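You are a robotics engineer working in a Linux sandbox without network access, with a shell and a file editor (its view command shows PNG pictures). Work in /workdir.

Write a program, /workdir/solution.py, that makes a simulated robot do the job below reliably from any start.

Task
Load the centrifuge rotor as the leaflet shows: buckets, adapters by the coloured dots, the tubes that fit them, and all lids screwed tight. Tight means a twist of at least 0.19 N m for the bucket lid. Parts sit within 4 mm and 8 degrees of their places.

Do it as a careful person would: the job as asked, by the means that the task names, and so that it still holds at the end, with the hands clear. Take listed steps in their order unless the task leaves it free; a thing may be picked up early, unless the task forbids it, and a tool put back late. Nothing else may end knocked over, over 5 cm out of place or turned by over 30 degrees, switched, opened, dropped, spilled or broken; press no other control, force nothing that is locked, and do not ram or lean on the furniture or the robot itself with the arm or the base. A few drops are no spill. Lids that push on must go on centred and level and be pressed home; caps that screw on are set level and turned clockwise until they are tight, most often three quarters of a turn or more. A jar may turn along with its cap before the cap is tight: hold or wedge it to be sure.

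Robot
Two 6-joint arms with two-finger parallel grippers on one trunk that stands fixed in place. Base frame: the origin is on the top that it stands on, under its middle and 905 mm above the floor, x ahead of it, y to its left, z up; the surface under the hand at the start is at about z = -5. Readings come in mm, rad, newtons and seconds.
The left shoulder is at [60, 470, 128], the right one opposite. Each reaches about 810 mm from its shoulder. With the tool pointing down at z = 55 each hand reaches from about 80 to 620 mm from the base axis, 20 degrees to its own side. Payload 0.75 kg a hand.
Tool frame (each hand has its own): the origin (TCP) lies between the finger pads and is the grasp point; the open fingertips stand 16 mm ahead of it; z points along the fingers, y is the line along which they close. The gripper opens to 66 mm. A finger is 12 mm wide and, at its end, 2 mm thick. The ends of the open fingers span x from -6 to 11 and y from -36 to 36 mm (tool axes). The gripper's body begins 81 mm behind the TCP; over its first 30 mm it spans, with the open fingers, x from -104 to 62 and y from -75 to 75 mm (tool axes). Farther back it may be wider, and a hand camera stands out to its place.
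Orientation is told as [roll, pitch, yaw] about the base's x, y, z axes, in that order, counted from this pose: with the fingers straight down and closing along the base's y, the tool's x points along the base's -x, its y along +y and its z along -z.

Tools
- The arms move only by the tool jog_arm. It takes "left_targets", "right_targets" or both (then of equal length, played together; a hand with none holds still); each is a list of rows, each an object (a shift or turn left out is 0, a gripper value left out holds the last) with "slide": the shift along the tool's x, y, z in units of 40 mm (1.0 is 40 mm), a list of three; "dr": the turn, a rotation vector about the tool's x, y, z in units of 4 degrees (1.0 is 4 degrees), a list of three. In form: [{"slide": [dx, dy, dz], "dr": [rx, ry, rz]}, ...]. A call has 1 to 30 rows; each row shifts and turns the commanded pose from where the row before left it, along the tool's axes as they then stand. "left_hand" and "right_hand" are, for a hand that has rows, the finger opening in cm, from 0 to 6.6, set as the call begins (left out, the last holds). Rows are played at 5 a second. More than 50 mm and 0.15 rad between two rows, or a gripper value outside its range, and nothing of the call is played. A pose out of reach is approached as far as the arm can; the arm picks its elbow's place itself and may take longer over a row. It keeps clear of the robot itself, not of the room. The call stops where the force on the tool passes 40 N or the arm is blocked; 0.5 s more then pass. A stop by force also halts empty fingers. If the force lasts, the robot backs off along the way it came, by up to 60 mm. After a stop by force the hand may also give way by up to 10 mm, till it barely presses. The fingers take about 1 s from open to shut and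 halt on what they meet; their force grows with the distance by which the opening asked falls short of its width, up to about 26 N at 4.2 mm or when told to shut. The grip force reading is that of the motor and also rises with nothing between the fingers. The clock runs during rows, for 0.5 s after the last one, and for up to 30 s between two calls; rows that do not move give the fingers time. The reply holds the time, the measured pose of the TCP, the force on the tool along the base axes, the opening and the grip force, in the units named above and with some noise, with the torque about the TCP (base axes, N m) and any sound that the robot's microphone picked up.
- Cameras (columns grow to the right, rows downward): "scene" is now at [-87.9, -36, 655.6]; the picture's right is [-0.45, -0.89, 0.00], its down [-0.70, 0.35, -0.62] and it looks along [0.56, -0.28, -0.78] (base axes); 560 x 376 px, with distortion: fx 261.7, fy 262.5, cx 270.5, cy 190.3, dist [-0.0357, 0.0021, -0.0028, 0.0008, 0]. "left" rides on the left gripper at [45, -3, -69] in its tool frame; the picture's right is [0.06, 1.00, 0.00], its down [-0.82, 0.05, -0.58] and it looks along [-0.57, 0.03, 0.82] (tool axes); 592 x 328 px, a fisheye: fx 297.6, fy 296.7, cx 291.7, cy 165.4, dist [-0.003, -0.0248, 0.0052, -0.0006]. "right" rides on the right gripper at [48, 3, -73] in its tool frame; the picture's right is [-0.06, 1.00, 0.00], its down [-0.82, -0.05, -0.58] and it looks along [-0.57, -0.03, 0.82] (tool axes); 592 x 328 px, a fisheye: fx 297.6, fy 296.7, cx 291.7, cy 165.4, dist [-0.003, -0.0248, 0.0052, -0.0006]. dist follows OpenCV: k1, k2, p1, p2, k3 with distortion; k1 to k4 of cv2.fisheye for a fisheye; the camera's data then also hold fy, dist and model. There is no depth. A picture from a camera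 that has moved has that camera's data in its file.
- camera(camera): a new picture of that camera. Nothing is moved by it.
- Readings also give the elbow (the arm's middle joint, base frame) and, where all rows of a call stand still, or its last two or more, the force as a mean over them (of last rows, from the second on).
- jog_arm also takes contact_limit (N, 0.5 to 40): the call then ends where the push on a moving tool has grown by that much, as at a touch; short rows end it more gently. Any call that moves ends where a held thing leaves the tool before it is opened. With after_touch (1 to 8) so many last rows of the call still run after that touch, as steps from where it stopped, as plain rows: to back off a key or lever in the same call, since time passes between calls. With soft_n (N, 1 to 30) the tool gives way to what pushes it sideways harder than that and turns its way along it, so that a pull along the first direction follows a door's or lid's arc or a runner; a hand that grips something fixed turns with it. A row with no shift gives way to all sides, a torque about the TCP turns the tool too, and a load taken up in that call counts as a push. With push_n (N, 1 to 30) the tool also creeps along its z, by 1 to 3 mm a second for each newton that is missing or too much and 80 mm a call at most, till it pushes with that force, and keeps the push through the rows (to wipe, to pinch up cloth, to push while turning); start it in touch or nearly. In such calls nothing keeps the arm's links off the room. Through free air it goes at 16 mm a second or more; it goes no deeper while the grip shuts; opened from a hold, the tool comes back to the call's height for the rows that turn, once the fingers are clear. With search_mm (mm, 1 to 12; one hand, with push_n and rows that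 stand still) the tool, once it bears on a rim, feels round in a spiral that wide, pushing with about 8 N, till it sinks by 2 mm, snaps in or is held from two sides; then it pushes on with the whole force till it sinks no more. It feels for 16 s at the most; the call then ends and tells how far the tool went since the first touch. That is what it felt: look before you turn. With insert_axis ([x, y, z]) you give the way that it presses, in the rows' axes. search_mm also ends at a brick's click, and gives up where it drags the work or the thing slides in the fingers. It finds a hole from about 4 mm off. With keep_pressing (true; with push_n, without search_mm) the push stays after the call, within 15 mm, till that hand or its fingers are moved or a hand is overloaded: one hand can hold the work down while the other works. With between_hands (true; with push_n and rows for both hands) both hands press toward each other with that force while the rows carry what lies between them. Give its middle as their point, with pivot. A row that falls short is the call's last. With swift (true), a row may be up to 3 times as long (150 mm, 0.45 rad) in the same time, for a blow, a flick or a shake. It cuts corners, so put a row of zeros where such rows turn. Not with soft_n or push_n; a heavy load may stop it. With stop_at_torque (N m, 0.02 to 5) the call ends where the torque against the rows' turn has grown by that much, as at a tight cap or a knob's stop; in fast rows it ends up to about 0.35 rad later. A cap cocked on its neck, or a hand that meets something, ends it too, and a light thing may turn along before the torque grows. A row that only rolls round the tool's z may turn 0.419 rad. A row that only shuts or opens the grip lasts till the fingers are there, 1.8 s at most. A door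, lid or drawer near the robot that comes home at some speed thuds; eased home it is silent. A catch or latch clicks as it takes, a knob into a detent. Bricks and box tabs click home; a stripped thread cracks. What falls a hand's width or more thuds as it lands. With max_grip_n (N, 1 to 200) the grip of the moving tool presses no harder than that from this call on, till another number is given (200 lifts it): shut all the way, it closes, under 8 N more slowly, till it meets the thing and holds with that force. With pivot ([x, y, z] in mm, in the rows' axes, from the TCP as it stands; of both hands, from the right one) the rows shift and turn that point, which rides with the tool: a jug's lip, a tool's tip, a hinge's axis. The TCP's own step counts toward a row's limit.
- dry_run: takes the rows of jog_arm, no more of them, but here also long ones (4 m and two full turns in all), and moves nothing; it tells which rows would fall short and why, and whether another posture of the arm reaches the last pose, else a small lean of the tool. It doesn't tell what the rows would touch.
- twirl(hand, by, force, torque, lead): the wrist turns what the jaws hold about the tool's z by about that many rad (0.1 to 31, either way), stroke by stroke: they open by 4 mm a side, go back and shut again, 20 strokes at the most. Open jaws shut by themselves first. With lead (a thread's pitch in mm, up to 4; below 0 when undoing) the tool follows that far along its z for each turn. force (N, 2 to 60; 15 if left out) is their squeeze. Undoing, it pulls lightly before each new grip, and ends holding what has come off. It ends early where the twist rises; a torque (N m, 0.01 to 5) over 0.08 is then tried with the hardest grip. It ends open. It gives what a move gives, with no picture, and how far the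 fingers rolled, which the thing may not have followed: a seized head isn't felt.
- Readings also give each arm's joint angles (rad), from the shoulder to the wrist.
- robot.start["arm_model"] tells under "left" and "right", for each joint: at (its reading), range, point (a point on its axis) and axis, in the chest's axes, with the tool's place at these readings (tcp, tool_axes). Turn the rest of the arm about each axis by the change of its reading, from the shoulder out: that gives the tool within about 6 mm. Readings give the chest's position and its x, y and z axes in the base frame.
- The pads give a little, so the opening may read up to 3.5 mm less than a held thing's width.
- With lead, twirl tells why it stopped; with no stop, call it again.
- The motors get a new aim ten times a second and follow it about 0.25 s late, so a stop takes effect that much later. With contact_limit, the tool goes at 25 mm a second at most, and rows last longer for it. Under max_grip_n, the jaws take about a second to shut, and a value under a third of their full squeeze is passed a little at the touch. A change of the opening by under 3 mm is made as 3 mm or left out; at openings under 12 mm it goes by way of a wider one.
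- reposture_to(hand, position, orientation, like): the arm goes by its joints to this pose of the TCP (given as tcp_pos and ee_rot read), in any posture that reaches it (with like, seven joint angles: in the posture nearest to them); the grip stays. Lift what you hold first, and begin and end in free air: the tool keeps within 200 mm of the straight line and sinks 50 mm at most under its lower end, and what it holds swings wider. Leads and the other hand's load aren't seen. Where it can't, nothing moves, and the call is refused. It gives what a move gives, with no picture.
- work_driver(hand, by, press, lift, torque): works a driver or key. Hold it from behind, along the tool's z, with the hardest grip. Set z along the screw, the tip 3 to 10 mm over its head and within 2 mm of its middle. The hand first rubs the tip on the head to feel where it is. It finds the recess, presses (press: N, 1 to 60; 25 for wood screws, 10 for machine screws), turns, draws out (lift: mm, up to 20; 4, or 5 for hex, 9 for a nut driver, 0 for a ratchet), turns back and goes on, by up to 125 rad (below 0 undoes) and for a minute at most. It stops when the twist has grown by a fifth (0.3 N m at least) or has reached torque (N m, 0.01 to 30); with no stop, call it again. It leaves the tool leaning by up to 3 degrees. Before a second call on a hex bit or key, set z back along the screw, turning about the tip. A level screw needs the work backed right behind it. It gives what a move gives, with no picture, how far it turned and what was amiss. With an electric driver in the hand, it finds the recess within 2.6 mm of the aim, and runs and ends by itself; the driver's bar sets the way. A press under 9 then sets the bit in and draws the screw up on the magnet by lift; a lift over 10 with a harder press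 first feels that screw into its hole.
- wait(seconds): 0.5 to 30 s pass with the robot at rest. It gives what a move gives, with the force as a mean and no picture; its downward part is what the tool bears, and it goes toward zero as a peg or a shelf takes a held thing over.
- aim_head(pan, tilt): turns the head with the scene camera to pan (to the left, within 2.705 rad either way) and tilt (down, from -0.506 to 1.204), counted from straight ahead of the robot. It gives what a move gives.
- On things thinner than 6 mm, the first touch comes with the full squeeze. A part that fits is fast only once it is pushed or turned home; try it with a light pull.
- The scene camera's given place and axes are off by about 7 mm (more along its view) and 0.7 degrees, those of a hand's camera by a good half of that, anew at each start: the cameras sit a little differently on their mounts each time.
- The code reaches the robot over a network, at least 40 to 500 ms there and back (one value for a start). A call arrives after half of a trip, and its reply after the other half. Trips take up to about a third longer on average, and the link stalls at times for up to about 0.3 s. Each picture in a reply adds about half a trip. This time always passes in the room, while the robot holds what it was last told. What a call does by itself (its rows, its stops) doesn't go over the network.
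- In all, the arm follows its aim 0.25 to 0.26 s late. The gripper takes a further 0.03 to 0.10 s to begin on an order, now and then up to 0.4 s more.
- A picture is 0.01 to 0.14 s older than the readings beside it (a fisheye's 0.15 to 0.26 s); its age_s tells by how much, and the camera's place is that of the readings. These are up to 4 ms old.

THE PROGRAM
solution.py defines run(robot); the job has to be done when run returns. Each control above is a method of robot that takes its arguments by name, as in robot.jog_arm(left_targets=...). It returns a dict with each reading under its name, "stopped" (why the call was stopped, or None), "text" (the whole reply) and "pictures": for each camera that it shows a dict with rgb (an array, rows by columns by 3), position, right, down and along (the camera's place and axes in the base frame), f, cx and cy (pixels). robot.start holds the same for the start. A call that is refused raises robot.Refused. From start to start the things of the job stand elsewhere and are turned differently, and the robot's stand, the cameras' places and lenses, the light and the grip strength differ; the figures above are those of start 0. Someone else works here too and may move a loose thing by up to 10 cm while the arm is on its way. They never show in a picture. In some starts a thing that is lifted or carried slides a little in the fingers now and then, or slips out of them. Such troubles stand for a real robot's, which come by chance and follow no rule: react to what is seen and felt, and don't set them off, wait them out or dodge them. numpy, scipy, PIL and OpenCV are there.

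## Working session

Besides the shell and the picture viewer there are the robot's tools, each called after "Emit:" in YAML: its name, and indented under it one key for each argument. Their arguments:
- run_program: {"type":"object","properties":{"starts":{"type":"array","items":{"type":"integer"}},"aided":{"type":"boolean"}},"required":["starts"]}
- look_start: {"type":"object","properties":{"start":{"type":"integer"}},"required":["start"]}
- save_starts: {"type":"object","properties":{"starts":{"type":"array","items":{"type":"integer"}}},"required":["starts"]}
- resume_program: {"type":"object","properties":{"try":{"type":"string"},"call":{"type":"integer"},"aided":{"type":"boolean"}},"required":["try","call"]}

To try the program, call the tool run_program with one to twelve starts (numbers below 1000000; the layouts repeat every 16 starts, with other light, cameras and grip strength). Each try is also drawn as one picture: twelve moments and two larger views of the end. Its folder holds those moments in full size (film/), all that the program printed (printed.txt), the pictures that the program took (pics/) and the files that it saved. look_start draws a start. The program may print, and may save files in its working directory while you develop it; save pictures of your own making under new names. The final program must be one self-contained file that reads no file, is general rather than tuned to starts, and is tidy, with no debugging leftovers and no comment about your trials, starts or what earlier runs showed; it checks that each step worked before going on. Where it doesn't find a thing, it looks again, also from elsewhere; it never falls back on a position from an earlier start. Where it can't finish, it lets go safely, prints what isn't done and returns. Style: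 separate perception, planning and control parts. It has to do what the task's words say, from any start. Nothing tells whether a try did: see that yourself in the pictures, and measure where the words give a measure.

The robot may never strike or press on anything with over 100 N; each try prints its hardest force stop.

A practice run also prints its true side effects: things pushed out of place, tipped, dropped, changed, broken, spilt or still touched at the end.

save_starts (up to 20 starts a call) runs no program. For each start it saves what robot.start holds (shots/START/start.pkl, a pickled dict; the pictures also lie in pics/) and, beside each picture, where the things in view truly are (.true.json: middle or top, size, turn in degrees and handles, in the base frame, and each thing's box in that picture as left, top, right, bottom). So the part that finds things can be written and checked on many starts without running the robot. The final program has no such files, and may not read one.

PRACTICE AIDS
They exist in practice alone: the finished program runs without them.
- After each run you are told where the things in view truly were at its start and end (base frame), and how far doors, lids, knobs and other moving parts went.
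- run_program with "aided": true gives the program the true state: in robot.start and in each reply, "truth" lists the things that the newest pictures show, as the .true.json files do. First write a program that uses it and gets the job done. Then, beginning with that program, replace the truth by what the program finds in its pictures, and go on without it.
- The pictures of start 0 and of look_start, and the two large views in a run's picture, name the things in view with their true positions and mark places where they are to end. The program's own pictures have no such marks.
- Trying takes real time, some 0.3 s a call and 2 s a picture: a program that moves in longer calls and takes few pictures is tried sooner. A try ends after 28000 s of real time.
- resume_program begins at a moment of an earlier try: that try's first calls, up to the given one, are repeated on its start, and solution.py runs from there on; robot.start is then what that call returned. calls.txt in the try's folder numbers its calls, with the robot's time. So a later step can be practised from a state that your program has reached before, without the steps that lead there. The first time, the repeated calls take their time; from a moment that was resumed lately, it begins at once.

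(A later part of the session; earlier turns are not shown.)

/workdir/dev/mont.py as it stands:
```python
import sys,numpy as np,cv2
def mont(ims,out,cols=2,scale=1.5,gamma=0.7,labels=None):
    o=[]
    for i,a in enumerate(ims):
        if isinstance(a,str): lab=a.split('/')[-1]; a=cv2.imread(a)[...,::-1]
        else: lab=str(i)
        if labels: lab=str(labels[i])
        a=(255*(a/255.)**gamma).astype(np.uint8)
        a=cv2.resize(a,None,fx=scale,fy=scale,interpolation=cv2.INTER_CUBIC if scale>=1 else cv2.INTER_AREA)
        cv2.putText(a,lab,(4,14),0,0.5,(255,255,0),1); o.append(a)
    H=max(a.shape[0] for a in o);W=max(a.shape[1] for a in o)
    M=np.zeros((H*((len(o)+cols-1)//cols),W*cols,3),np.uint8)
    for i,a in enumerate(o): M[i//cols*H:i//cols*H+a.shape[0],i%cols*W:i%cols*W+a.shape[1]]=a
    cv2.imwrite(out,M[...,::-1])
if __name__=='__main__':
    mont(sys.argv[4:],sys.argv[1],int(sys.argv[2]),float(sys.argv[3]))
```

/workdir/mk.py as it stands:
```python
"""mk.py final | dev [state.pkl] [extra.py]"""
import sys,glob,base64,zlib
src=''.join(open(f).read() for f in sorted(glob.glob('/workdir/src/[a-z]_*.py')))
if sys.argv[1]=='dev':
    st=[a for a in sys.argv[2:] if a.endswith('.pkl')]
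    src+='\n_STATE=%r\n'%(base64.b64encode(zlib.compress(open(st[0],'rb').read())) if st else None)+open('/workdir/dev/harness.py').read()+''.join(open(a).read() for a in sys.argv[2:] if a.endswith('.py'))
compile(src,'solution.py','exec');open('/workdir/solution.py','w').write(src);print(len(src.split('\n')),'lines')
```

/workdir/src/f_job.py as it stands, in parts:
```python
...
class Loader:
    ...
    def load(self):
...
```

```bash
cd /workdir && cat dev/regress.py dev/regsum.py; tail -5 dev/lib.py; ls /tmp/reg* dev/reg* 2>/dev/null; df -h /workdir | tail -1
```

```text
"""regress.py TAG RUN... : replays observe() on the stored pictures -> /tmp/reg_TAG.pkl"""
import os;os.environ['OMP_NUM_THREADS']=os.environ['OPENBLAS_NUM_THREADS']='1'
exec(open('/workdir/dev/lib.py').read())
cv2.setNumThreads(1)
def one(run):
    out=[]
    for f in sorted(glob.glob(f'/workdir/runs/{run}/obs/*.pkl')):
        n=int(f[-7:-4]);w,v,s,T=load_obs(run,n);m=w.observe(v,s)
        o=w._outlines(v,w._in_camera(v,np.zeros(len(w.covariance))),m)
        for t in o:
            c=[x for x in T or [] if x['name']==NAME.get(t.kind)]
            x=min(c,key=lambda x:norm(t.middle-x['centre'])) if c else None
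            out.append(dict(run=run,n=n,i=w.things.index(t),kind=t.kind,hand=v.lens.fisheye,sought=t in s,held=t.held,seated=t.seated,match=m[t],count=len(o[t].cues),err=t.middle-x['centre'] if x else np.full(3,np.nan),tilt=np.degrees(slant(t.pose))-(x['tilt'] if x else 0)))
    return out
if __name__=='__main__':
    from multiprocessing import Pool
    with Pool(2) as p: R=sum(p.map(one,sys.argv[2:],1),[])
    pickle.dump(R,open(f'/tmp/reg_{sys.argv[1]}.pkl','wb'))
import pickle,sys,numpy as np
np.set_printoptions(precision=2,suppress=True)
for tag in sys.argv[1:]:
    R=pickle.load(open(f'/tmp/reg_{tag}.pkl','rb'));print('==',tag)
    bias={r:np.nanmedian([x['err'] for x in R if x['run']==r and x['seated'] and x['sought']],0) for r in {x['run'] for x in R}}
    for k in('bucket','adapter','tube','lid'):
        s=''
        for st in('loose','held','seated'):
            X=[x for x in R if x['sought'] and x['kind'].endswith(k) and st==('held' if x['held'] else 'seated' if x['seated'] else 'loose')]
            m=np.array([x['match'] for x in X]);e=np.array([np.linalg.norm((x['err']-bias[x['run']])[:2]) for x in X]);t=np.abs([x['tilt'] for x in X])
            s+=' | %s m %s e %s t %.1f'%(st,np.percentile(m,[0,3,50]),np.nanpercentile(e,[50,97]),np.percentile(t,97))
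        print(k[:4],s)
    for t,o in world._outlines(view,s,things).items():
        d,w=view.nearest_edges(o,2)
        for p,dd,ww in zip(o.pixels,d,w):
            k=ww*(abs(dd)<1.3);cv2.circle(a,tuple(np.round(((p+.5)*scale-.5)*16).astype(int).tolist()),22,(int(255*(1-k)),int(255*k),int(255*(ww<.5))),-1,cv2.LINE_AA,4)
    return a
/tmp/reg_b.pkl
/tmp/reg_base.pkl
dev/regress.py
dev/regsum.py
/dev/vda        252G   10G   72G  13% /
```

```bash
cd /workdir && sed -n 28,36p dev/lib.py; python3 -c "
import pickle;R=pickle.load(open('/tmp/reg_b.pkl','rb'));print({x['run'] for x in R})"; python3 dev/regsum.py b; cp -r src src_v5; python3 mk.py dev; (python3 dev/t_right.py 100 > /tmp/tright.txt 2>&1 &)
```

```text
    w,args,sought,truth=pickle.load(open(f'/workdir/runs/{run}/obs/%03d.pkl'%n,'rb'))
    for t in w.things:
        t.shape=SHAPES[t.kind];t.is_tube=t.kind.endswith('tube')
        if not hasattr(t,'sunk'): t.sunk=0 if t.held else HANDLING[t.kind].mouth if t.seated else 36*t.is_tube
    return w,View(*args),sought,truth
def plain(view,scale=1.6,gamma=.7): return cv2.resize((255*(np.clip(view.image,0,255)/255.)**gamma).astype(np.uint8),None,fx=scale,fy=scale,interpolation=cv2.INTER_CUBIC)
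def save(a,name='/tmp/o.png'): cv2.imwrite(name,a[...,::-1])
def hits(view,world,things,scale=3,gamma=.7):
    a=plain(view,scale,gamma);s=world._in_camera(view,np.zeros(len(world.covariance)))
{'017_start38', '017_start25', '017_start26', '017_start36', '017_start39', '017_start35', '017_start33', '017_start40', '017_start30', '017_start28', '017_start21', '017_start31'}
== b
buck  | loose m [0.04 0.54 0.75] e [1.04 2.57] t 0.1 | held m [0.62 0.64 0.79] e [0.86 2.2 ] t 0.8 | seated m [0.55 0.59 0.8 ] e [0.61 1.63] t 1.4
adap  | loose m [0.94 0.97 1.  ] e [0.88 2.25] t 0.1 | held m [0.92 0.94 0.98] e [0.63 1.56] t 0.6 | seated m [0.9  0.91 0.96] e [0.49 1.16] t 0.6
tube  | loose m [0.77 0.77 0.86] e [1.41 2.8 ] t 0.5 | held m [0.67 0.69 0.83] e [0.8  2.76] t 0.7 | seated m [0.69 0.7  0.84] e [0.65 1.14] t 0.6
lid  | loose m [0.56 0.6  0.72] e [0.98 2.18] t 0.2 | held m [0.43 0.46 0.64] e [0.76 2.21] t 2.5 | seated m [0.38 0.43 0.54] e [0.61 1.52] t 2.5
2148 lines
```

Emit:
run_program:
  starts: [48,49,50,51,52,53,54,55,56,58,60,62]
  aided: true

```text
start 48: the program ran to its end; ended at 1160 s after 583 calls; force stops 0; side effects: none; picture: runs/019_start48/film.png
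truly, at the start (base frame, mm): rotor bucket middle [300.0, -81.0, 40.0], turned 5.0 degrees; tube adapter middle [268.0, -420.0, 46.0], turned -85.0 degrees; wide culture tube middle [249.0, -592.0, 63.0], turned -85.0 degrees; rotor bucket middle [292.0, 19.0, 40.0], turned 5.0 degrees; tube adapter middle [358.0, -412.0, 46.0], turned -85.0 degrees; slim culture tube middle [311.0, -587.0, 63.0], turned -85.0 degrees; rotor bucket middle [390.0, -74.0, 40.0], turned 5.0 degrees; tube adapter middle [364.0, -492.0, 46.0], turned -85.0 degrees; wide culture tube middle [434.0, -577.0, 63.0], turned -85.0 degrees; rotor bucket middle [382.0, 26.0, 40.0], turned 5.0 degrees; tube adapter middle [274.0, -499.0, 46.0], turned -85.0 degrees; slim culture tube middle [372.0, -582.0, 63.0], turned -85.0 degrees; bucket lid middle [211.0, -88.0, 32.0], turned -85.0 degrees; bucket lid middle [203.0, 7.0, 32.0], turned -85.0 degrees; bucket lid middle [240.0, 105.0, 32.0], turned -85.0 degrees; bucket lid middle [330.0, 112.0, 32.0], turned -85.0 degrees
truly, at the end (base frame, mm): rotor bucket middle [271.0, -302.0, 52.0], turned 49.0 degrees; tube adapter middle [366.0, -294.0, 62.0], turned -66.0 degrees; wide culture tube middle [366.0, -294.0, 81.0], turned -21.0 degrees; rotor bucket middle [359.0, -199.0, 52.0], turned 49.0 degrees; tube adapter middle [359.0, -198.0, 62.0], turned -67.0 degrees; slim culture tube middle [360.0, -198.0, 81.0], turned -23.0 degrees; rotor bucket middle [366.0, -294.0, 52.0], turned -41.0 degrees; tube adapter middle [264.0, -204.0, 62.0], turned -36.0 degrees; wide culture tube middle [265.0, -204.0, 81.0], turned 6.0 degrees; rotor bucket middle [264.0, -205.0, 52.0], turned -42.0 degrees; tube adapter middle [270.0, -302.0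, 62.0], turned -37.0 degrees; slim culture tube middle [270.0, -302.0, 81.0], turned -35.0 degrees; bucket lid middle [359.0, -199.0, 113.0], turned 151.0 degrees; bucket lid middle [366.0, -294.0, 113.0], turned 136.0 degrees; bucket lid middle [264.0, -205.0, 113.0], turned 147.0 degrees; bucket lid middle [271.0, -302.0, 113.0], turned 136.0 degrees
The rotor is loaded and all four lids are tight.
calls 583 wall 1534

start 49: the program ran to its end; ended at 1265 s after 597 calls; force stops 0; side effects: none; picture: runs/019_start49/film.png
truly, at the start (base frame, mm): rotor bucket middle [293.0, -26.0, 34.0], turned 8.0 degrees; tube adapter middle [282.0, -367.0, 40.0], turned -82.0 degrees; wide culture tube middle [273.0, -539.0, 57.0], turned -82.0 degrees; rotor bucket middle [279.0, 73.0, 34.0], turned 8.0 degrees; tube adapter middle [371.0, -354.0, 40.0], turned -82.0 degrees; slim culture tube middle [335.0, -531.0, 57.0], turned -82.0 degrees; rotor bucket middle [382.0, -14.0, 34.0], turned 8.0 degrees; tube adapter middle [382.0, -433.0, 40.0], turned -82.0 degrees; wide culture tube middle [458.0, -513.0, 57.0], turned -82.0 degrees; rotor bucket middle [368.0, 85.0, 34.0], turned 8.0 degrees; tube adapter middle [293.0, -446.0, 40.0], turned -82.0 degrees; slim culture tube middle [396.0, -522.0, 57.0], turned -82.0 degrees; bucket lid middle [204.0, -39.0, 26.0], turned -82.0 degrees; bucket lid middle [191.0, 55.0, 26.0], turned -82.0 degrees; bucket lid middle [222.0, 155.0, 26.0], turned -82.0 degrees; bucket lid middle [311.0, 168.0, 26.0], turned -82.0 degrees
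truly, at the end (base frame, mm): rotor bucket middle [277.0, -248.0, 46.0], turned 52.0 degrees; tube adapter middle [265.0, -151.0, 56.0], turned -60.0 degrees; wide culture tube middle [266.0, -152.0, 75.0], turned -19.0 degrees; rotor bucket middle [265.0, -152.0, 46.0], turned -38.0 degrees; tube adapter middle [277.0, -249.0, 56.0], turned -44.0 degrees; slim culture tube middle [277.0, -249.0, 75.0], turned -14.0 degrees; rotor bucket middle [359.0, -139.0, 46.0], turned 52.0 degrees; tube adapter middle [373.0, -235.0, 56.0], turned -45.0 degrees; wide culture tube middle [373.0, -236.0, 75.0], turned 1.0 degrees; rotor bucket middle [372.0, -235.0, 46.0], turned -38.0 degrees; tube adapter middle [359.0, -140.0, 56.0], turned -29.0 degrees; slim culture tube middle [359.0, -140.0, 75.0], turned -27.0 degrees; bucket lid middle [359.0, -139.0, 107.0], turned 158.0 degrees; bucket lid middle [372.0, -235.0, 107.0], turned 161.0 degrees; bucket lid middle [265.0, -152.0, 107.0], turned 153.0 degrees; bucket lid middle [277.0, -248.0, 107.0], turned 126.0 degrees
The rotor is loaded and all four lids are tight.
calls 597 wall 1640

start 50: the program ran to its end; ended at 1346 s after 588 calls; force stops 0; side effects: none; picture: runs/019_start50/film.png
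truly, at the start (base frame, mm): rotor bucket middle [330.0, -72.0, 37.0], turned 7.0 degrees; tube adapter middle [312.0, -412.0, 43.0], turned -83.0 degrees; wide culture tube middle [301.0, -585.0, 59.0], turned -83.0 degrees; rotor bucket middle [318.0, 27.0, 37.0], turned 7.0 degrees; tube adapter middle [402.0, -401.0, 43.0], turned -83.0 degrees; slim culture tube middle [362.0, -577.0, 59.0], turned -83.0 degrees; rotor bucket middle [420.0, -61.0, 37.0], turned 7.0 degrees; tube adapter middle [412.0, -480.0, 43.0], turned -83.0 degrees; wide culture tube middle [485.0, -562.0, 59.0], turned -83.0 degrees; rotor bucket middle [407.0, 38.0, 37.0], turned 7.0 degrees; tube adapter middle [322.0, -491.0, 43.0], turned -83.0 degrees; slim culture tube middle [424.0, -569.0, 59.0], turned -83.0 degrees; bucket lid middle [241.0, -83.0, 29.0], turned -83.0 degrees; bucket lid middle [229.0, 11.0, 29.0], turned -83.0 degrees; bucket lid middle [262.0, 111.0, 29.0], turned -83.0 degrees; bucket lid middle [351.0, 122.0, 29.0], turned -83.0 degrees
truly, at the end (base frame, mm): rotor bucket middle [311.0, -294.0, 49.0], turned 51.0 degrees; tube adapter middle [299.0, -198.0, 59.0], turned -48.0 degrees; wide culture tube middle [407.0, -279.0, 77.0], turned -31.0 degrees; rotor bucket middle [299.0, -197.0, 49.0], turned 141.0 degrees; tube adapter middle [311.0, -293.0, 59.0], turned -62.0 degrees; slim culture tube middle [396.0, -188.0, 77.0], turned -34.0 degrees; rotor bucket middle [406.0, -281.0, 49.0], turned -39.0 degrees; tube adapter middle [406.0, -280.0, 59.0], turned -60.0 degrees; wide culture tube middle [299.0, -198.0, 77.0], turned 0.0 degrees; rotor bucket middle [395.0, -187.0, 49.0], turned -129.0 degrees; tube adapter middle [395.0, -188.0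, 59.0], turned -46.0 degrees; slim culture tube middle [311.0, -293.0, 77.0], turned -32.0 degrees; bucket lid middle [299.0, -197.0, 110.0], turned 168.0 degrees; bucket lid middle [311.0, -294.0, 110.0], turned 157.0 degrees; bucket lid middle [395.0, -187.0, 110.0], turned 138.0 degrees; bucket lid middle [406.0, -281.0, 110.0], turned 105.0 degrees
57 the bucket is not where it was
The rotor is loaded and all four lids are tight.
calls 588 wall 1694

start 51: the program ran to its end; ended at 1136 s after 495 calls; force stops 0; side effects: none; picture: runs/019_start51/film.png
truly, at the start (base frame, mm): rotor bucket middle [311.0, -169.0, 43.0], turned 7.0 degrees; tube adapter middle [294.0, -509.0, 49.0], turned -83.0 degrees; wide culture tube middle [282.0, -682.0, 65.0], turned -83.0 degrees; rotor bucket middle [298.0, -70.0, 43.0], turned 7.0 degrees; tube adapter middle [383.0, -498.0, 49.0], turned -83.0 degrees; slim culture tube middle [344.0, -674.0, 65.0], turned -83.0 degrees; rotor bucket middle [400.0, -158.0, 43.0], turned 7.0 degrees; tube adapter middle [393.0, -577.0, 49.0], turned -83.0 degrees; wide culture tube middle [467.0, -658.0, 65.0], turned -83.0 degrees; rotor bucket middle [388.0, -59.0, 43.0], turned 7.0 degrees; tube adapter middle [304.0, -588.0, 49.0], turned -83.0 degrees; slim culture tube middle [405.0, -666.0, 65.0], turned -83.0 degrees; bucket lid middle [222.0, -180.0, 35.0], turned -83.0 degrees; bucket lid middle [210.0, -86.0, 35.0], turned -83.0 degrees; bucket lid middle [242.0, 14.0, 35.0], turned -83.0 degrees; bucket lid middle [332.0, 25.0, 35.0], turned -83.0 degrees
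truly, at the end (base frame, mm): rotor bucket middle [376.0, -284.0, 55.0], turned 51.0 degrees; tube adapter middle [280.0, -294.0, 65.0], turned -32.0 degrees; wide culture tube middle [388.0, -379.0, 83.0], turned -32.0 degrees; rotor bucket middle [280.0, -294.0, 55.0], turned -38.0 degrees; tube adapter middle [293.0, -392.0, 65.0], turned -62.0 degrees; slim culture tube middle [293.0, -392.0, 83.0], turned -32.0 degrees; rotor bucket middle [388.0, -378.0, 55.0], turned -39.0 degrees; tube adapter middle [388.0, -378.0, 65.0], turned -61.0 degrees; wide culture tube middle [280.0, -294.0, 83.0], turned -15.0 degrees; rotor bucket middle [293.0, -392.0, 55.0], turned 52.0 degrees; tube adapter middle [377.0, -285.0, 65.0], turned -32.0 degrees; slim culture tube middle [377.0, -285.0, 83.0], turned -29.0 degrees; bucket lid middle [293.0, -392.0, 116.0], turned 133.0 degrees; bucket lid middle [280.0, -294.0, 116.0], turned 170.0 degrees; bucket lid middle [388.0, -378.0, 116.0], turned 143.0 degrees; bucket lid middle [376.0, -284.0, 116.0], turned 154.0 degrees
The rotor is loaded and all four lids are tight.
calls 495 wall 1454

start 52: the program ran to its end; ended at 1073 s after 507 calls; force stops 0; side effects: none; picture: runs/019_start52/film.png
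truly, at the start (base frame, mm): rotor bucket middle [314.0, -111.0, 37.0], turned 11.0 degrees; tube adapter middle [322.0, -451.0, 43.0], turned -79.0 degrees; wide culture tube middle [323.0, -624.0, 60.0], turned -79.0 degrees; rotor bucket middle [294.0, -13.0, 37.0], turned 11.0 degrees; tube adapter middle [410.0, -433.0, 43.0], turned -79.0 degrees; slim culture tube middle [384.0, -612.0, 60.0], turned -79.0 degrees; rotor bucket middle [402.0, -93.0, 37.0], turned 11.0 degrees; tube adapter middle [426.0, -512.0, 43.0], turned -79.0 degrees; wide culture tube middle [506.0, -587.0, 60.0], turned -79.0 degrees; rotor bucket middle [382.0, 5.0, 37.0], turned 11.0 degrees; tube adapter middle [338.0, -530.0, 43.0], turned -79.0 degrees; slim culture tube middle [445.0, -600.0, 60.0], turned -79.0 degrees; bucket lid middle [226.0, -129.0, 29.0], turned -79.0 degrees; bucket lid middle [207.0, -36.0, 29.0], turned -79.0 degrees; bucket lid middle [232.0, 66.0, 29.0], turned -79.0 degrees; bucket lid middle [320.0, 84.0, 29.0], turned -79.0 degrees
truly, at the end (base frame, mm): rotor bucket middle [312.0, -334.0, 49.0], turned 55.0 degrees; tube adapter middle [405.0, -314.0, 59.0], turned -51.0 degrees; wide culture tube middle [293.0, -240.0, 78.0], turned -8.0 degrees; rotor bucket middle [388.0, -221.0, 49.0], turned 55.0 degrees; tube adapter middle [387.0, -221.0, 59.0], turned -38.0 degrees; slim culture tube middle [388.0, -221.0, 78.0], turned -8.0 degrees; rotor bucket middle [405.0, -314.0, 49.0], turned -34.0 degrees; tube adapter middle [293.0, -239.0, 59.0], turned -38.0 degrees; wide culture tube middle [404.0, -314.0, 78.0], turned -21.0 degrees; rotor bucket middle [292.0, -239.0, 49.0], turned -34.0 degrees; tube adapter middle [312.0, -335.0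, 59.0], turned -38.0 degrees; slim culture tube middle [313.0, -336.0, 78.0], turned -39.0 degrees; bucket lid middle [292.0, -239.0, 110.0], turned 171.0 degrees; bucket lid middle [405.0, -314.0, 110.0], turned 152.0 degrees; bucket lid middle [388.0, -221.0, 110.0], turned 161.0 degrees; bucket lid middle [312.0, -334.0, 110.0], turned 139.0 degrees
The rotor is loaded and all four lids are tight.
calls 507 wall 1422

start 53: the program ran to its end; ended at 1546 s after 716 calls; force stops 0; side effects: none; picture: runs/019_start53/film.png
truly, at the start (base frame, mm): rotor bucket middle [317.0, 118.0, 40.0], turned 4.0 degrees; tube adapter middle [282.0, -221.0, 46.0], turned -86.0 degrees; wide culture tube middle [262.0, -393.0, 63.0], turned -86.0 degrees; rotor bucket middle [309.0, 218.0, 40.0], turned 4.0 degrees; tube adapter middle [372.0, -214.0, 46.0], turned -86.0 degrees; slim culture tube middle [324.0, -388.0, 63.0], turned -86.0 degrees; rotor bucket middle [407.0, 125.0, 40.0], turned 4.0 degrees; tube adapter middle [378.0, -294.0, 46.0], turned -86.0 degrees; wide culture tube middle [448.0, -379.0, 63.0], turned -86.0 degrees; rotor bucket middle [399.0, 224.0, 40.0], turned 4.0 degrees; tube adapter middle [288.0, -301.0, 46.0], turned -86.0 degrees; slim culture tube middle [386.0, -383.0, 63.0], turned -86.0 degrees; bucket lid middle [227.0, 111.0, 32.0], turned -86.0 degrees; bucket lid middle [220.0, 206.0, 32.0], turned -86.0 degrees; bucket lid middle [258.0, 304.0, 32.0], turned -86.0 degrees; bucket lid middle [348.0, 311.0, 32.0], turned -86.0 degrees
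truly, at the end (base frame, mm): rotor bucket middle [374.0, 1.0, 52.0], turned 48.0 degrees; tube adapter middle [382.0, -96.0, 62.0], turned -83.0 degrees; wide culture tube middle [383.0, -96.0, 81.0], turned -56.0 degrees; rotor bucket middle [382.0, -95.0, 52.0], turned -41.0 degrees; tube adapter middle [374.0, 2.0, 62.0], turned -82.0 degrees; slim culture tube middle [286.0, -104.0, 81.0], turned -40.0 degrees; rotor bucket middle [286.0, -104.0, 52.0], turned -132.0 degrees; tube adapter middle [277.0, -8.0, 62.0], turned -49.0 degrees; wide culture tube middle [277.0, -7.0, 81.0], turned -35.0 degrees; rotor bucket middle [278.0, -8.0, 52.0], turned 139.0 degrees; tube adapter middle [286.0, -104.0, 62.0], turned -49.0 degrees; slim culture tube middle [375.0, 2.0, 81.0], turned -53.0 degrees; bucket lid middle [374.0, 1.0, 113.0], turned 114.0 degrees; bucket lid middle [278.0, -8.0, 113.0], turned 149.0 degrees; bucket lid middle [382.0, -95.0, 113.0], turned -75.0 degrees; bucket lid middle [286.0, -104.0, 113.0], turned 28.0 degrees
252 DROP yellow adapter from [ 290.4 -297.8   45. ] hand x [-0.9 -0.5]
252 the right arm stopped: stopped in row 6 (right hand): the he
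457 the right arm does not reach that far
The rotor is loaded and all four lids are tight.
calls 716 wall 1930

start 54: the program ran to its end; ended at 1411 s after 629 calls; force stops 0; side effects: none; picture: runs/019_start54/film.png
truly, at the start (base frame, mm): rotor bucket middle [329.0, 213.0, 42.0], turned -8.0 degrees; tube adapter middle [224.0, -111.0, 48.0], turned -98.0 degrees; wide culture tube middle [169.0, -275.0, 65.0], turned -98.0 degrees; rotor bucket middle [342.0, 312.0, 42.0], turned -8.0 degrees; tube adapter middle [314.0, -123.0, 48.0], turned -98.0 degrees; slim culture tube middle [230.0, -283.0, 65.0], turned -98.0 degrees; rotor bucket middle [418.0, 201.0, 42.0], turned -8.0 degrees; tube adapter middle [303.0, -202.0, 48.0], turned -98.0 degrees; wide culture tube middle [353.0, -300.0, 65.0], turned -98.0 degrees; rotor bucket middle [431.0, 300.0, 42.0], turned -8.0 degrees; tube adapter middle [214.0, -190.0, 48.0], turned -98.0 degrees; slim culture tube middle [292.0, -292.0, 65.0], turned -98.0 degrees; bucket lid middle [240.0, 225.0, 34.0], turned -98.0 degrees; bucket lid middle [252.0, 319.0, 34.0], turned -98.0 degrees; bucket lid middle [310.0, 407.0, 34.0], turned -98.0 degrees; bucket lid middle [399.0, 395.0, 34.0], turned -98.0 degrees
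truly, at the end (base frame, mm): rotor bucket middle [253.0, 2.0, 54.0], turned 37.0 degrees; tube adapter middle [266.0, 99.0, 64.0], turned -78.0 degrees; wide culture tube middle [348.0, -10.0, 83.0], turned -104.0 degrees; rotor bucket middle [361.0, 84.0, 54.0], turned 36.0 degrees; tube adapter middle [361.0, 84.0, 64.0], turned -76.0 degrees; slim culture tube middle [253.0, 2.0, 83.0], turned -74.0 degrees; rotor bucket middle [266.0, 99.0, 54.0], turned -54.0 degrees; tube adapter middle [348.0, -10.0, 64.0], turned -91.0 degrees; wide culture tube middle [267.0, 100.0, 83.0], turned -63.0 degrees; rotor bucket middle [348.0, -9.0, 54.0], turned -54.0 degrees; tube adapter middle [254.0, 2.0, 64.0], turned -92.0 degrees; slim culture tube middle [360.0, 84.0, 83.0], turned -69.0 degrees; bucket lid middle [266.0, 99.0, 115.0], turned 153.0 degrees; bucket lid middle [361.0, 84.0, 115.0], turned 171.0 degrees; bucket lid middle [348.0, -9.0, 115.0], turned 7.0 degrees; bucket lid middle [253.0, 2.0, 115.0], turned 120.0 degrees
The rotor is loaded and all four lids are tight.
calls 629 wall 1793

start 55: the program ran to its end; ended at 1043 s after 541 calls; force stops 0; side effects: none; picture: runs/019_start55/film.png
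truly, at the start (base frame, mm): rotor bucket middle [292.0, -83.0, 34.0], turned 4.0 degrees; tube adapter middle [257.0, -422.0, 40.0], turned -86.0 degrees; wide culture tube middle [236.0, -594.0, 56.0], turned -86.0 degrees; rotor bucket middle [284.0, 17.0, 34.0], turned 4.0 degrees; tube adapter middle [346.0, -415.0, 40.0], turned -86.0 degrees; slim culture tube middle [298.0, -589.0, 56.0], turned -86.0 degrees; rotor bucket middle [382.0, -77.0, 34.0], turned 4.0 degrees; tube adapter middle [352.0, -495.0, 40.0], turned -86.0 degrees; wide culture tube middle [422.0, -580.0, 56.0], turned -86.0 degrees; rotor bucket middle [374.0, 23.0, 34.0], turned 4.0 degrees; tube adapter middle [262.0, -501.0, 40.0], turned -86.0 degrees; slim culture tube middle [360.0, -585.0, 56.0], turned -86.0 degrees; bucket lid middle [202.0, -90.0, 26.0], turned -86.0 degrees; bucket lid middle [195.0, 5.0, 26.0], turned -86.0 degrees; bucket lid middle [233.0, 103.0, 26.0], turned -86.0 degrees; bucket lid middle [323.0, 110.0, 26.0], turned -86.0 degrees
truly, at the end (base frame, mm): rotor bucket middle [262.0, -304.0, 46.0], turned 48.0 degrees; tube adapter middle [254.0, -206.0, 56.0], turned -55.0 degrees; wide culture tube middle [255.0, -206.0, 74.0], turned -5.0 degrees; rotor bucket middle [349.0, -200.0, 46.0], turned 49.0 degrees; tube adapter middle [349.0, -201.0, 56.0], turned -53.0 degrees; slim culture tube middle [349.0, -202.0, 74.0], turned -10.0 degrees; rotor bucket middle [358.0, -295.0, 46.0], turned -42.0 degrees; tube adapter middle [358.0, -296.0, 56.0], turned -51.0 degrees; wide culture tube middle [358.0, -296.0, 74.0], turned 39.0 degrees; rotor bucket middle [255.0, -206.0, 46.0], turned -42.0 degrees; tube adapter middle [262.0, -305.0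, 56.0], turned -38.0 degrees; slim culture tube middle [262.0, -305.0, 74.0], turned -39.0 degrees; bucket lid middle [349.0, -200.0, 107.0], turned 143.0 degrees; bucket lid middle [358.0, -295.0, 107.0], turned 133.0 degrees; bucket lid middle [262.0, -304.0, 107.0], turned 142.0 degrees; bucket lid middle [255.0, -206.0, 107.0], turned 147.0 degrees
The rotor is loaded and all four lids are tight.
calls 541 wall 1441

start 56: the program ran to its end; ended at 1496 s after 635 calls; force stops 0; side effects: none; picture: runs/019_start56/film.png
truly, at the start (base frame, mm): rotor bucket middle [312.0, 104.0, 41.0], turned 2.0 degrees; tube adapter middle [267.0, -234.0, 47.0], turned -88.0 degrees; wide culture tube middle [241.0, -405.0, 64.0], turned -88.0 degrees; rotor bucket middle [308.0, 204.0, 41.0], turned 2.0 degrees; tube adapter middle [357.0, -230.0, 47.0], turned -88.0 degrees; slim culture tube middle [303.0, -402.0, 64.0], turned -88.0 degrees; rotor bucket middle [402.0, 108.0, 41.0], turned 2.0 degrees; tube adapter middle [360.0, -310.0, 47.0], turned -88.0 degrees; wide culture tube middle [427.0, -397.0, 64.0], turned -88.0 degrees; rotor bucket middle [398.0, 207.0, 41.0], turned 2.0 degrees; tube adapter middle [270.0, -314.0, 47.0], turned -88.0 degrees; slim culture tube middle [365.0, -400.0, 64.0], turned -88.0 degrees; bucket lid middle [222.0, 100.0, 33.0], turned -88.0 degrees; bucket lid middle [218.0, 195.0, 33.0], turned -88.0 degrees; bucket lid middle [259.0, 292.0, 33.0], turned -88.0 degrees; bucket lid middle [349.0, 295.0, 33.0], turned -88.0 degrees
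truly, at the end (base frame, mm): rotor bucket middle [273.0, -115.0, 53.0], turned 47.0 degrees; tube adapter middle [370.0, -111.0, 63.0], turned -87.0 degrees; wide culture tube middle [271.0, -20.0, 82.0], turned -44.0 degrees; rotor bucket middle [365.0, -15.0, 53.0], turned -134.0 degrees; tube adapter middle [365.0, -15.0, 63.0], turned -72.0 degrees; slim culture tube middle [365.0, -15.0, 82.0], turned -43.0 degrees; rotor bucket middle [371.0, -111.0, 53.0], turned 137.0 degrees; tube adapter middle [271.0, -20.0, 63.0], turned -56.0 degrees; wide culture tube middle [371.0, -111.0, 82.0], turned -100.0 degrees; rotor bucket middle [270.0, -19.0, 53.0], turned -44.0 degrees; tube adapter middle [273.0, -115.0, 63.0], turned -70.0 degrees; slim culture tube middle [274.0, -115.0, 82.0], turned -41.0 degrees; bucket lid middle [365.0, -15.0, 114.0], turned 115.0 degrees; bucket lid middle [270.0, -19.0, 114.0], turned 128.0 degrees; bucket lid middle [371.0, -111.0, 114.0], turned -77.0 degrees; bucket lid middle [273.0, -115.0, 114.0], turned -76.0 degrees
110 the bucket is not where it was
The rotor is loaded and all four lids are tight.
calls 635 wall 1835

start 58: the program ran to its end; ended at 1450 s after 706 calls; force stops 0; side effects: none; picture: runs/019_start58/film.png
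truly, at the start (base frame, mm): rotor bucket middle [295.0, 200.0, 37.0], turned -9.0 degrees; tube adapter middle [183.0, -122.0, 43.0], turned -99.0 degrees; wide culture tube middle [124.0, -284.0, 59.0], turned -99.0 degrees; rotor bucket middle [311.0, 298.0, 37.0], turned -9.0 degrees; tube adapter middle [272.0, -136.0, 43.0], turned -99.0 degrees; slim culture tube middle [185.0, -294.0, 59.0], turned -99.0 degrees; rotor bucket middle [384.0, 185.0, 37.0], turned -9.0 degrees; tube adapter middle [260.0, -215.0, 43.0], turned -99.0 degrees; wide culture tube middle [308.0, -314.0, 59.0], turned -99.0 degrees; rotor bucket middle [400.0, 284.0, 37.0], turned -9.0 degrees; tube adapter middle [171.0, -201.0, 43.0], turned -99.0 degrees; slim culture tube middle [246.0, -304.0, 59.0], turned -99.0 degrees; bucket lid middle [207.0, 214.0, 29.0], turned -99.0 degrees; bucket lid middle [221.0, 308.0, 29.0], turned -99.0 degrees; bucket lid middle [281.0, 394.0, 29.0], turned -99.0 degrees; bucket lid middle [370.0, 380.0, 29.0], turned -99.0 degrees
truly, at the end (base frame, mm): rotor bucket middle [325.0, 70.0, 49.0], turned 35.0 degrees; tube adapter middle [228.0, 86.0, 59.0], turned -94.0 degrees; wide culture tube middle [310.0, -23.0, 77.0], turned -77.0 degrees; rotor bucket middle [215.0, -10.0, 49.0], turned 35.0 degrees; tube adapter middle [325.0, 69.0, 59.0], turned -80.0 degrees; slim culture tube middle [214.0, -9.0, 77.0], turned -97.0 degrees; rotor bucket middle [228.0, 85.0, 49.0], turned 125.0 degrees; tube adapter middle [309.0, -24.0, 59.0], turned -79.0 degrees; wide culture tube middle [229.0, 85.0, 77.0], turned -56.0 degrees; rotor bucket middle [309.0, -23.0, 49.0], turned -55.0 degrees; tube adapter middle [215.0, -10.0, 59.0],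 turned -97.0 degrees; slim culture tube middle [325.0, 69.0, 77.0], turned -80.0 degrees; bucket lid middle [228.0, 85.0, 110.0], turned 145.0 degrees; bucket lid middle [309.0, -23.0, 110.0], turned 79.0 degrees; bucket lid middle [325.0, 70.0, 110.0], turned 144.0 degrees; bucket lid middle [215.0, -10.0, 110.0], turned 125.0 degrees
168 the bucket does not go in
231 DROP bucket from [145.6 -55.5  60.8] hand x [0.4 0.9]
231 the left arm stopped: stopped in row 5 (left hand): the held
487 DROP lid from [224.3 305.3  30.2] hand x [-0.7  0.7]
487 the left arm stopped: stopped in row 6 (left hand): the held
609 DROP lid from [283.9 390.8  30.4] hand x [-1.   0.3]
609 the left arm stopped: stopped in row 6 (left hand): the held
The rotor is loaded and all four lids are tight.
calls 706 wall 1888

start 60: the program ran to its end; ended at 1053 s after 514 calls; force stops 0; side effects: none; picture: runs/019_start60/film.png
truly, at the start (base frame, mm): rotor bucket middle [302.0, -71.0, 36.0], turned 11.0 degrees; tube adapter middle [304.0, -412.0, 42.0], turned -79.0 degrees; wide culture tube middle [302.0, -585.0, 59.0], turned -79.0 degrees; rotor bucket middle [283.0, 27.0, 36.0], turned 11.0 degrees; tube adapter middle [392.0, -395.0, 42.0], turned -79.0 degrees; slim culture tube middle [363.0, -574.0, 59.0], turned -79.0 degrees; rotor bucket middle [390.0, -55.0, 36.0], turned 11.0 degrees; tube adapter middle [407.0, -474.0, 42.0], turned -79.0 degrees; wide culture tube middle [485.0, -551.0, 59.0], turned -79.0 degrees; rotor bucket middle [372.0, 43.0, 36.0], turned 11.0 degrees; tube adapter middle [318.0, -490.0, 42.0], turned -79.0 degrees; slim culture tube middle [424.0, -562.0, 59.0], turned -79.0 degrees; bucket lid middle [213.0,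 -88.0, 28.0], turned -79.0 degrees; bucket lid middle [196.0, 6.0, 28.0], turned -79.0 degrees; bucket lid middle [223.0, 107.0, 28.0], turned -79.0 degrees; bucket lid middle [311.0, 124.0, 28.0], turned -79.0 degrees
truly, at the end (base frame, mm): rotor bucket middle [294.0, -294.0, 48.0], turned 54.0 degrees; tube adapter middle [390.0, -276.0, 58.0], turned -71.0 degrees; wide culture tube middle [278.0, -199.0, 77.0], turned 5.0 degrees; rotor bucket middle [278.0, -198.0, 48.0], turned -35.0 degrees; tube adapter middle [295.0, -294.0, 58.0], turned -56.0 degrees; slim culture tube middle [371.0, -183.0, 77.0], turned -24.0 degrees; rotor bucket middle [372.0, -182.0, 48.0], turned 54.0 degrees; tube adapter middle [278.0, -198.0, 58.0], turned -25.0 degrees; wide culture tube middle [390.0, -276.0, 77.0], turned -24.0 degrees; rotor bucket middle [390.0, -276.0, 48.0], turned -36.0 degrees; tube adapter middle [371.0, -182.0, 58.0], turned -39.0 degrees; slim culture tube middle [294.0, -294.0, 77.0], turned -26.0 degrees; bucket lid middle [278.0, -198.0, 109.0], turned 165.0 degrees; bucket lid middle [294.0, -294.0, 109.0], turned 145.0 degrees; bucket lid middle [372.0, -182.0, 109.0], turned 161.0 degrees; bucket lid middle [390.0, -276.0, 109.0], turned 129.0 degrees
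The rotor is loaded and all four lids are tight.
calls 514 wall 1405

start 62: the program ran to its end; ended at 1056 s after 544 calls; force stops 0; side effects: none; picture: runs/019_start62/film.png
truly, at the start (base frame, mm): rotor bucket middle [302.0, -75.0, 41.0], turned 3.0 degrees; tube adapter middle [258.0, -412.0, 47.0], turned -87.0 degrees; wide culture tube middle [234.0, -584.0, 64.0], turned -87.0 degrees; rotor bucket middle [297.0, 25.0, 41.0], turned 3.0 degrees; tube adapter middle [348.0, -408.0, 47.0], turned -87.0 degrees; slim culture tube middle [296.0, -581.0, 64.0], turned -87.0 degrees; rotor bucket middle [392.0, -70.0, 41.0], turned 3.0 degrees; tube adapter middle [352.0, -488.0, 47.0], turned -87.0 degrees; wide culture tube middle [420.0, -574.0, 64.0], turned -87.0 degrees; rotor bucket middle [387.0, 30.0, 41.0], turned 3.0 degrees; tube adapter middle [262.0, -492.0, 47.0], turned -87.0 degrees; slim culture tube middle [358.0, -577.0, 64.0], turned -87.0 degrees; bucket lid middle [212.0, -79.0, 33.0], turned -87.0 degrees; bucket lid middle [207.0, 16.0, 33.0], turned -87.0 degrees; bucket lid middle [247.0, 113.0, 33.0], turned -87.0 degrees; bucket lid middle [337.0, 117.0, 33.0], turned -87.0 degrees
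truly, at the end (base frame, mm): rotor bucket middle [266.0, -295.0, 53.0], turned 47.0 degrees; tube adapter middle [262.0, -196.0, 63.0], turned -54.0 degrees; wide culture tube middle [262.0, -196.0, 82.0], turned -10.0 degrees; rotor bucket middle [262.0, -197.0, 53.0], turned -43.0 degrees; tube adapter middle [267.0, -295.0, 63.0], turned -71.0 degrees; slim culture tube middle [357.0, -194.0, 82.0], turned -9.0 degrees; rotor bucket middle [357.0, -194.0, 53.0], turned 47.0 degrees; tube adapter middle [362.0, -288.0, 63.0], turned -55.0 degrees; wide culture tube middle [363.0, -288.0, 82.0], turned -13.0 degrees; rotor bucket middle [362.0, -288.0, 53.0], turned -43.0 degrees; tube adapter middle [357.0, -193.0, 63.0], turned -40.0 degrees; slim culture tube middle [266.0, -295.0, 82.0], turned -41.0 degrees; bucket lid middle [357.0, -194.0, 114.0], turned 145.0 degrees; bucket lid middle [362.0, -288.0, 114.0], turned 147.0 degrees; bucket lid middle [266.0, -295.0, 114.0], turned 135.0 degrees; bucket lid middle [262.0, -197.0, 114.0], turned 126.0 degrees
The rotor is loaded and all four lids are tight.
calls 544 wall 1425
```

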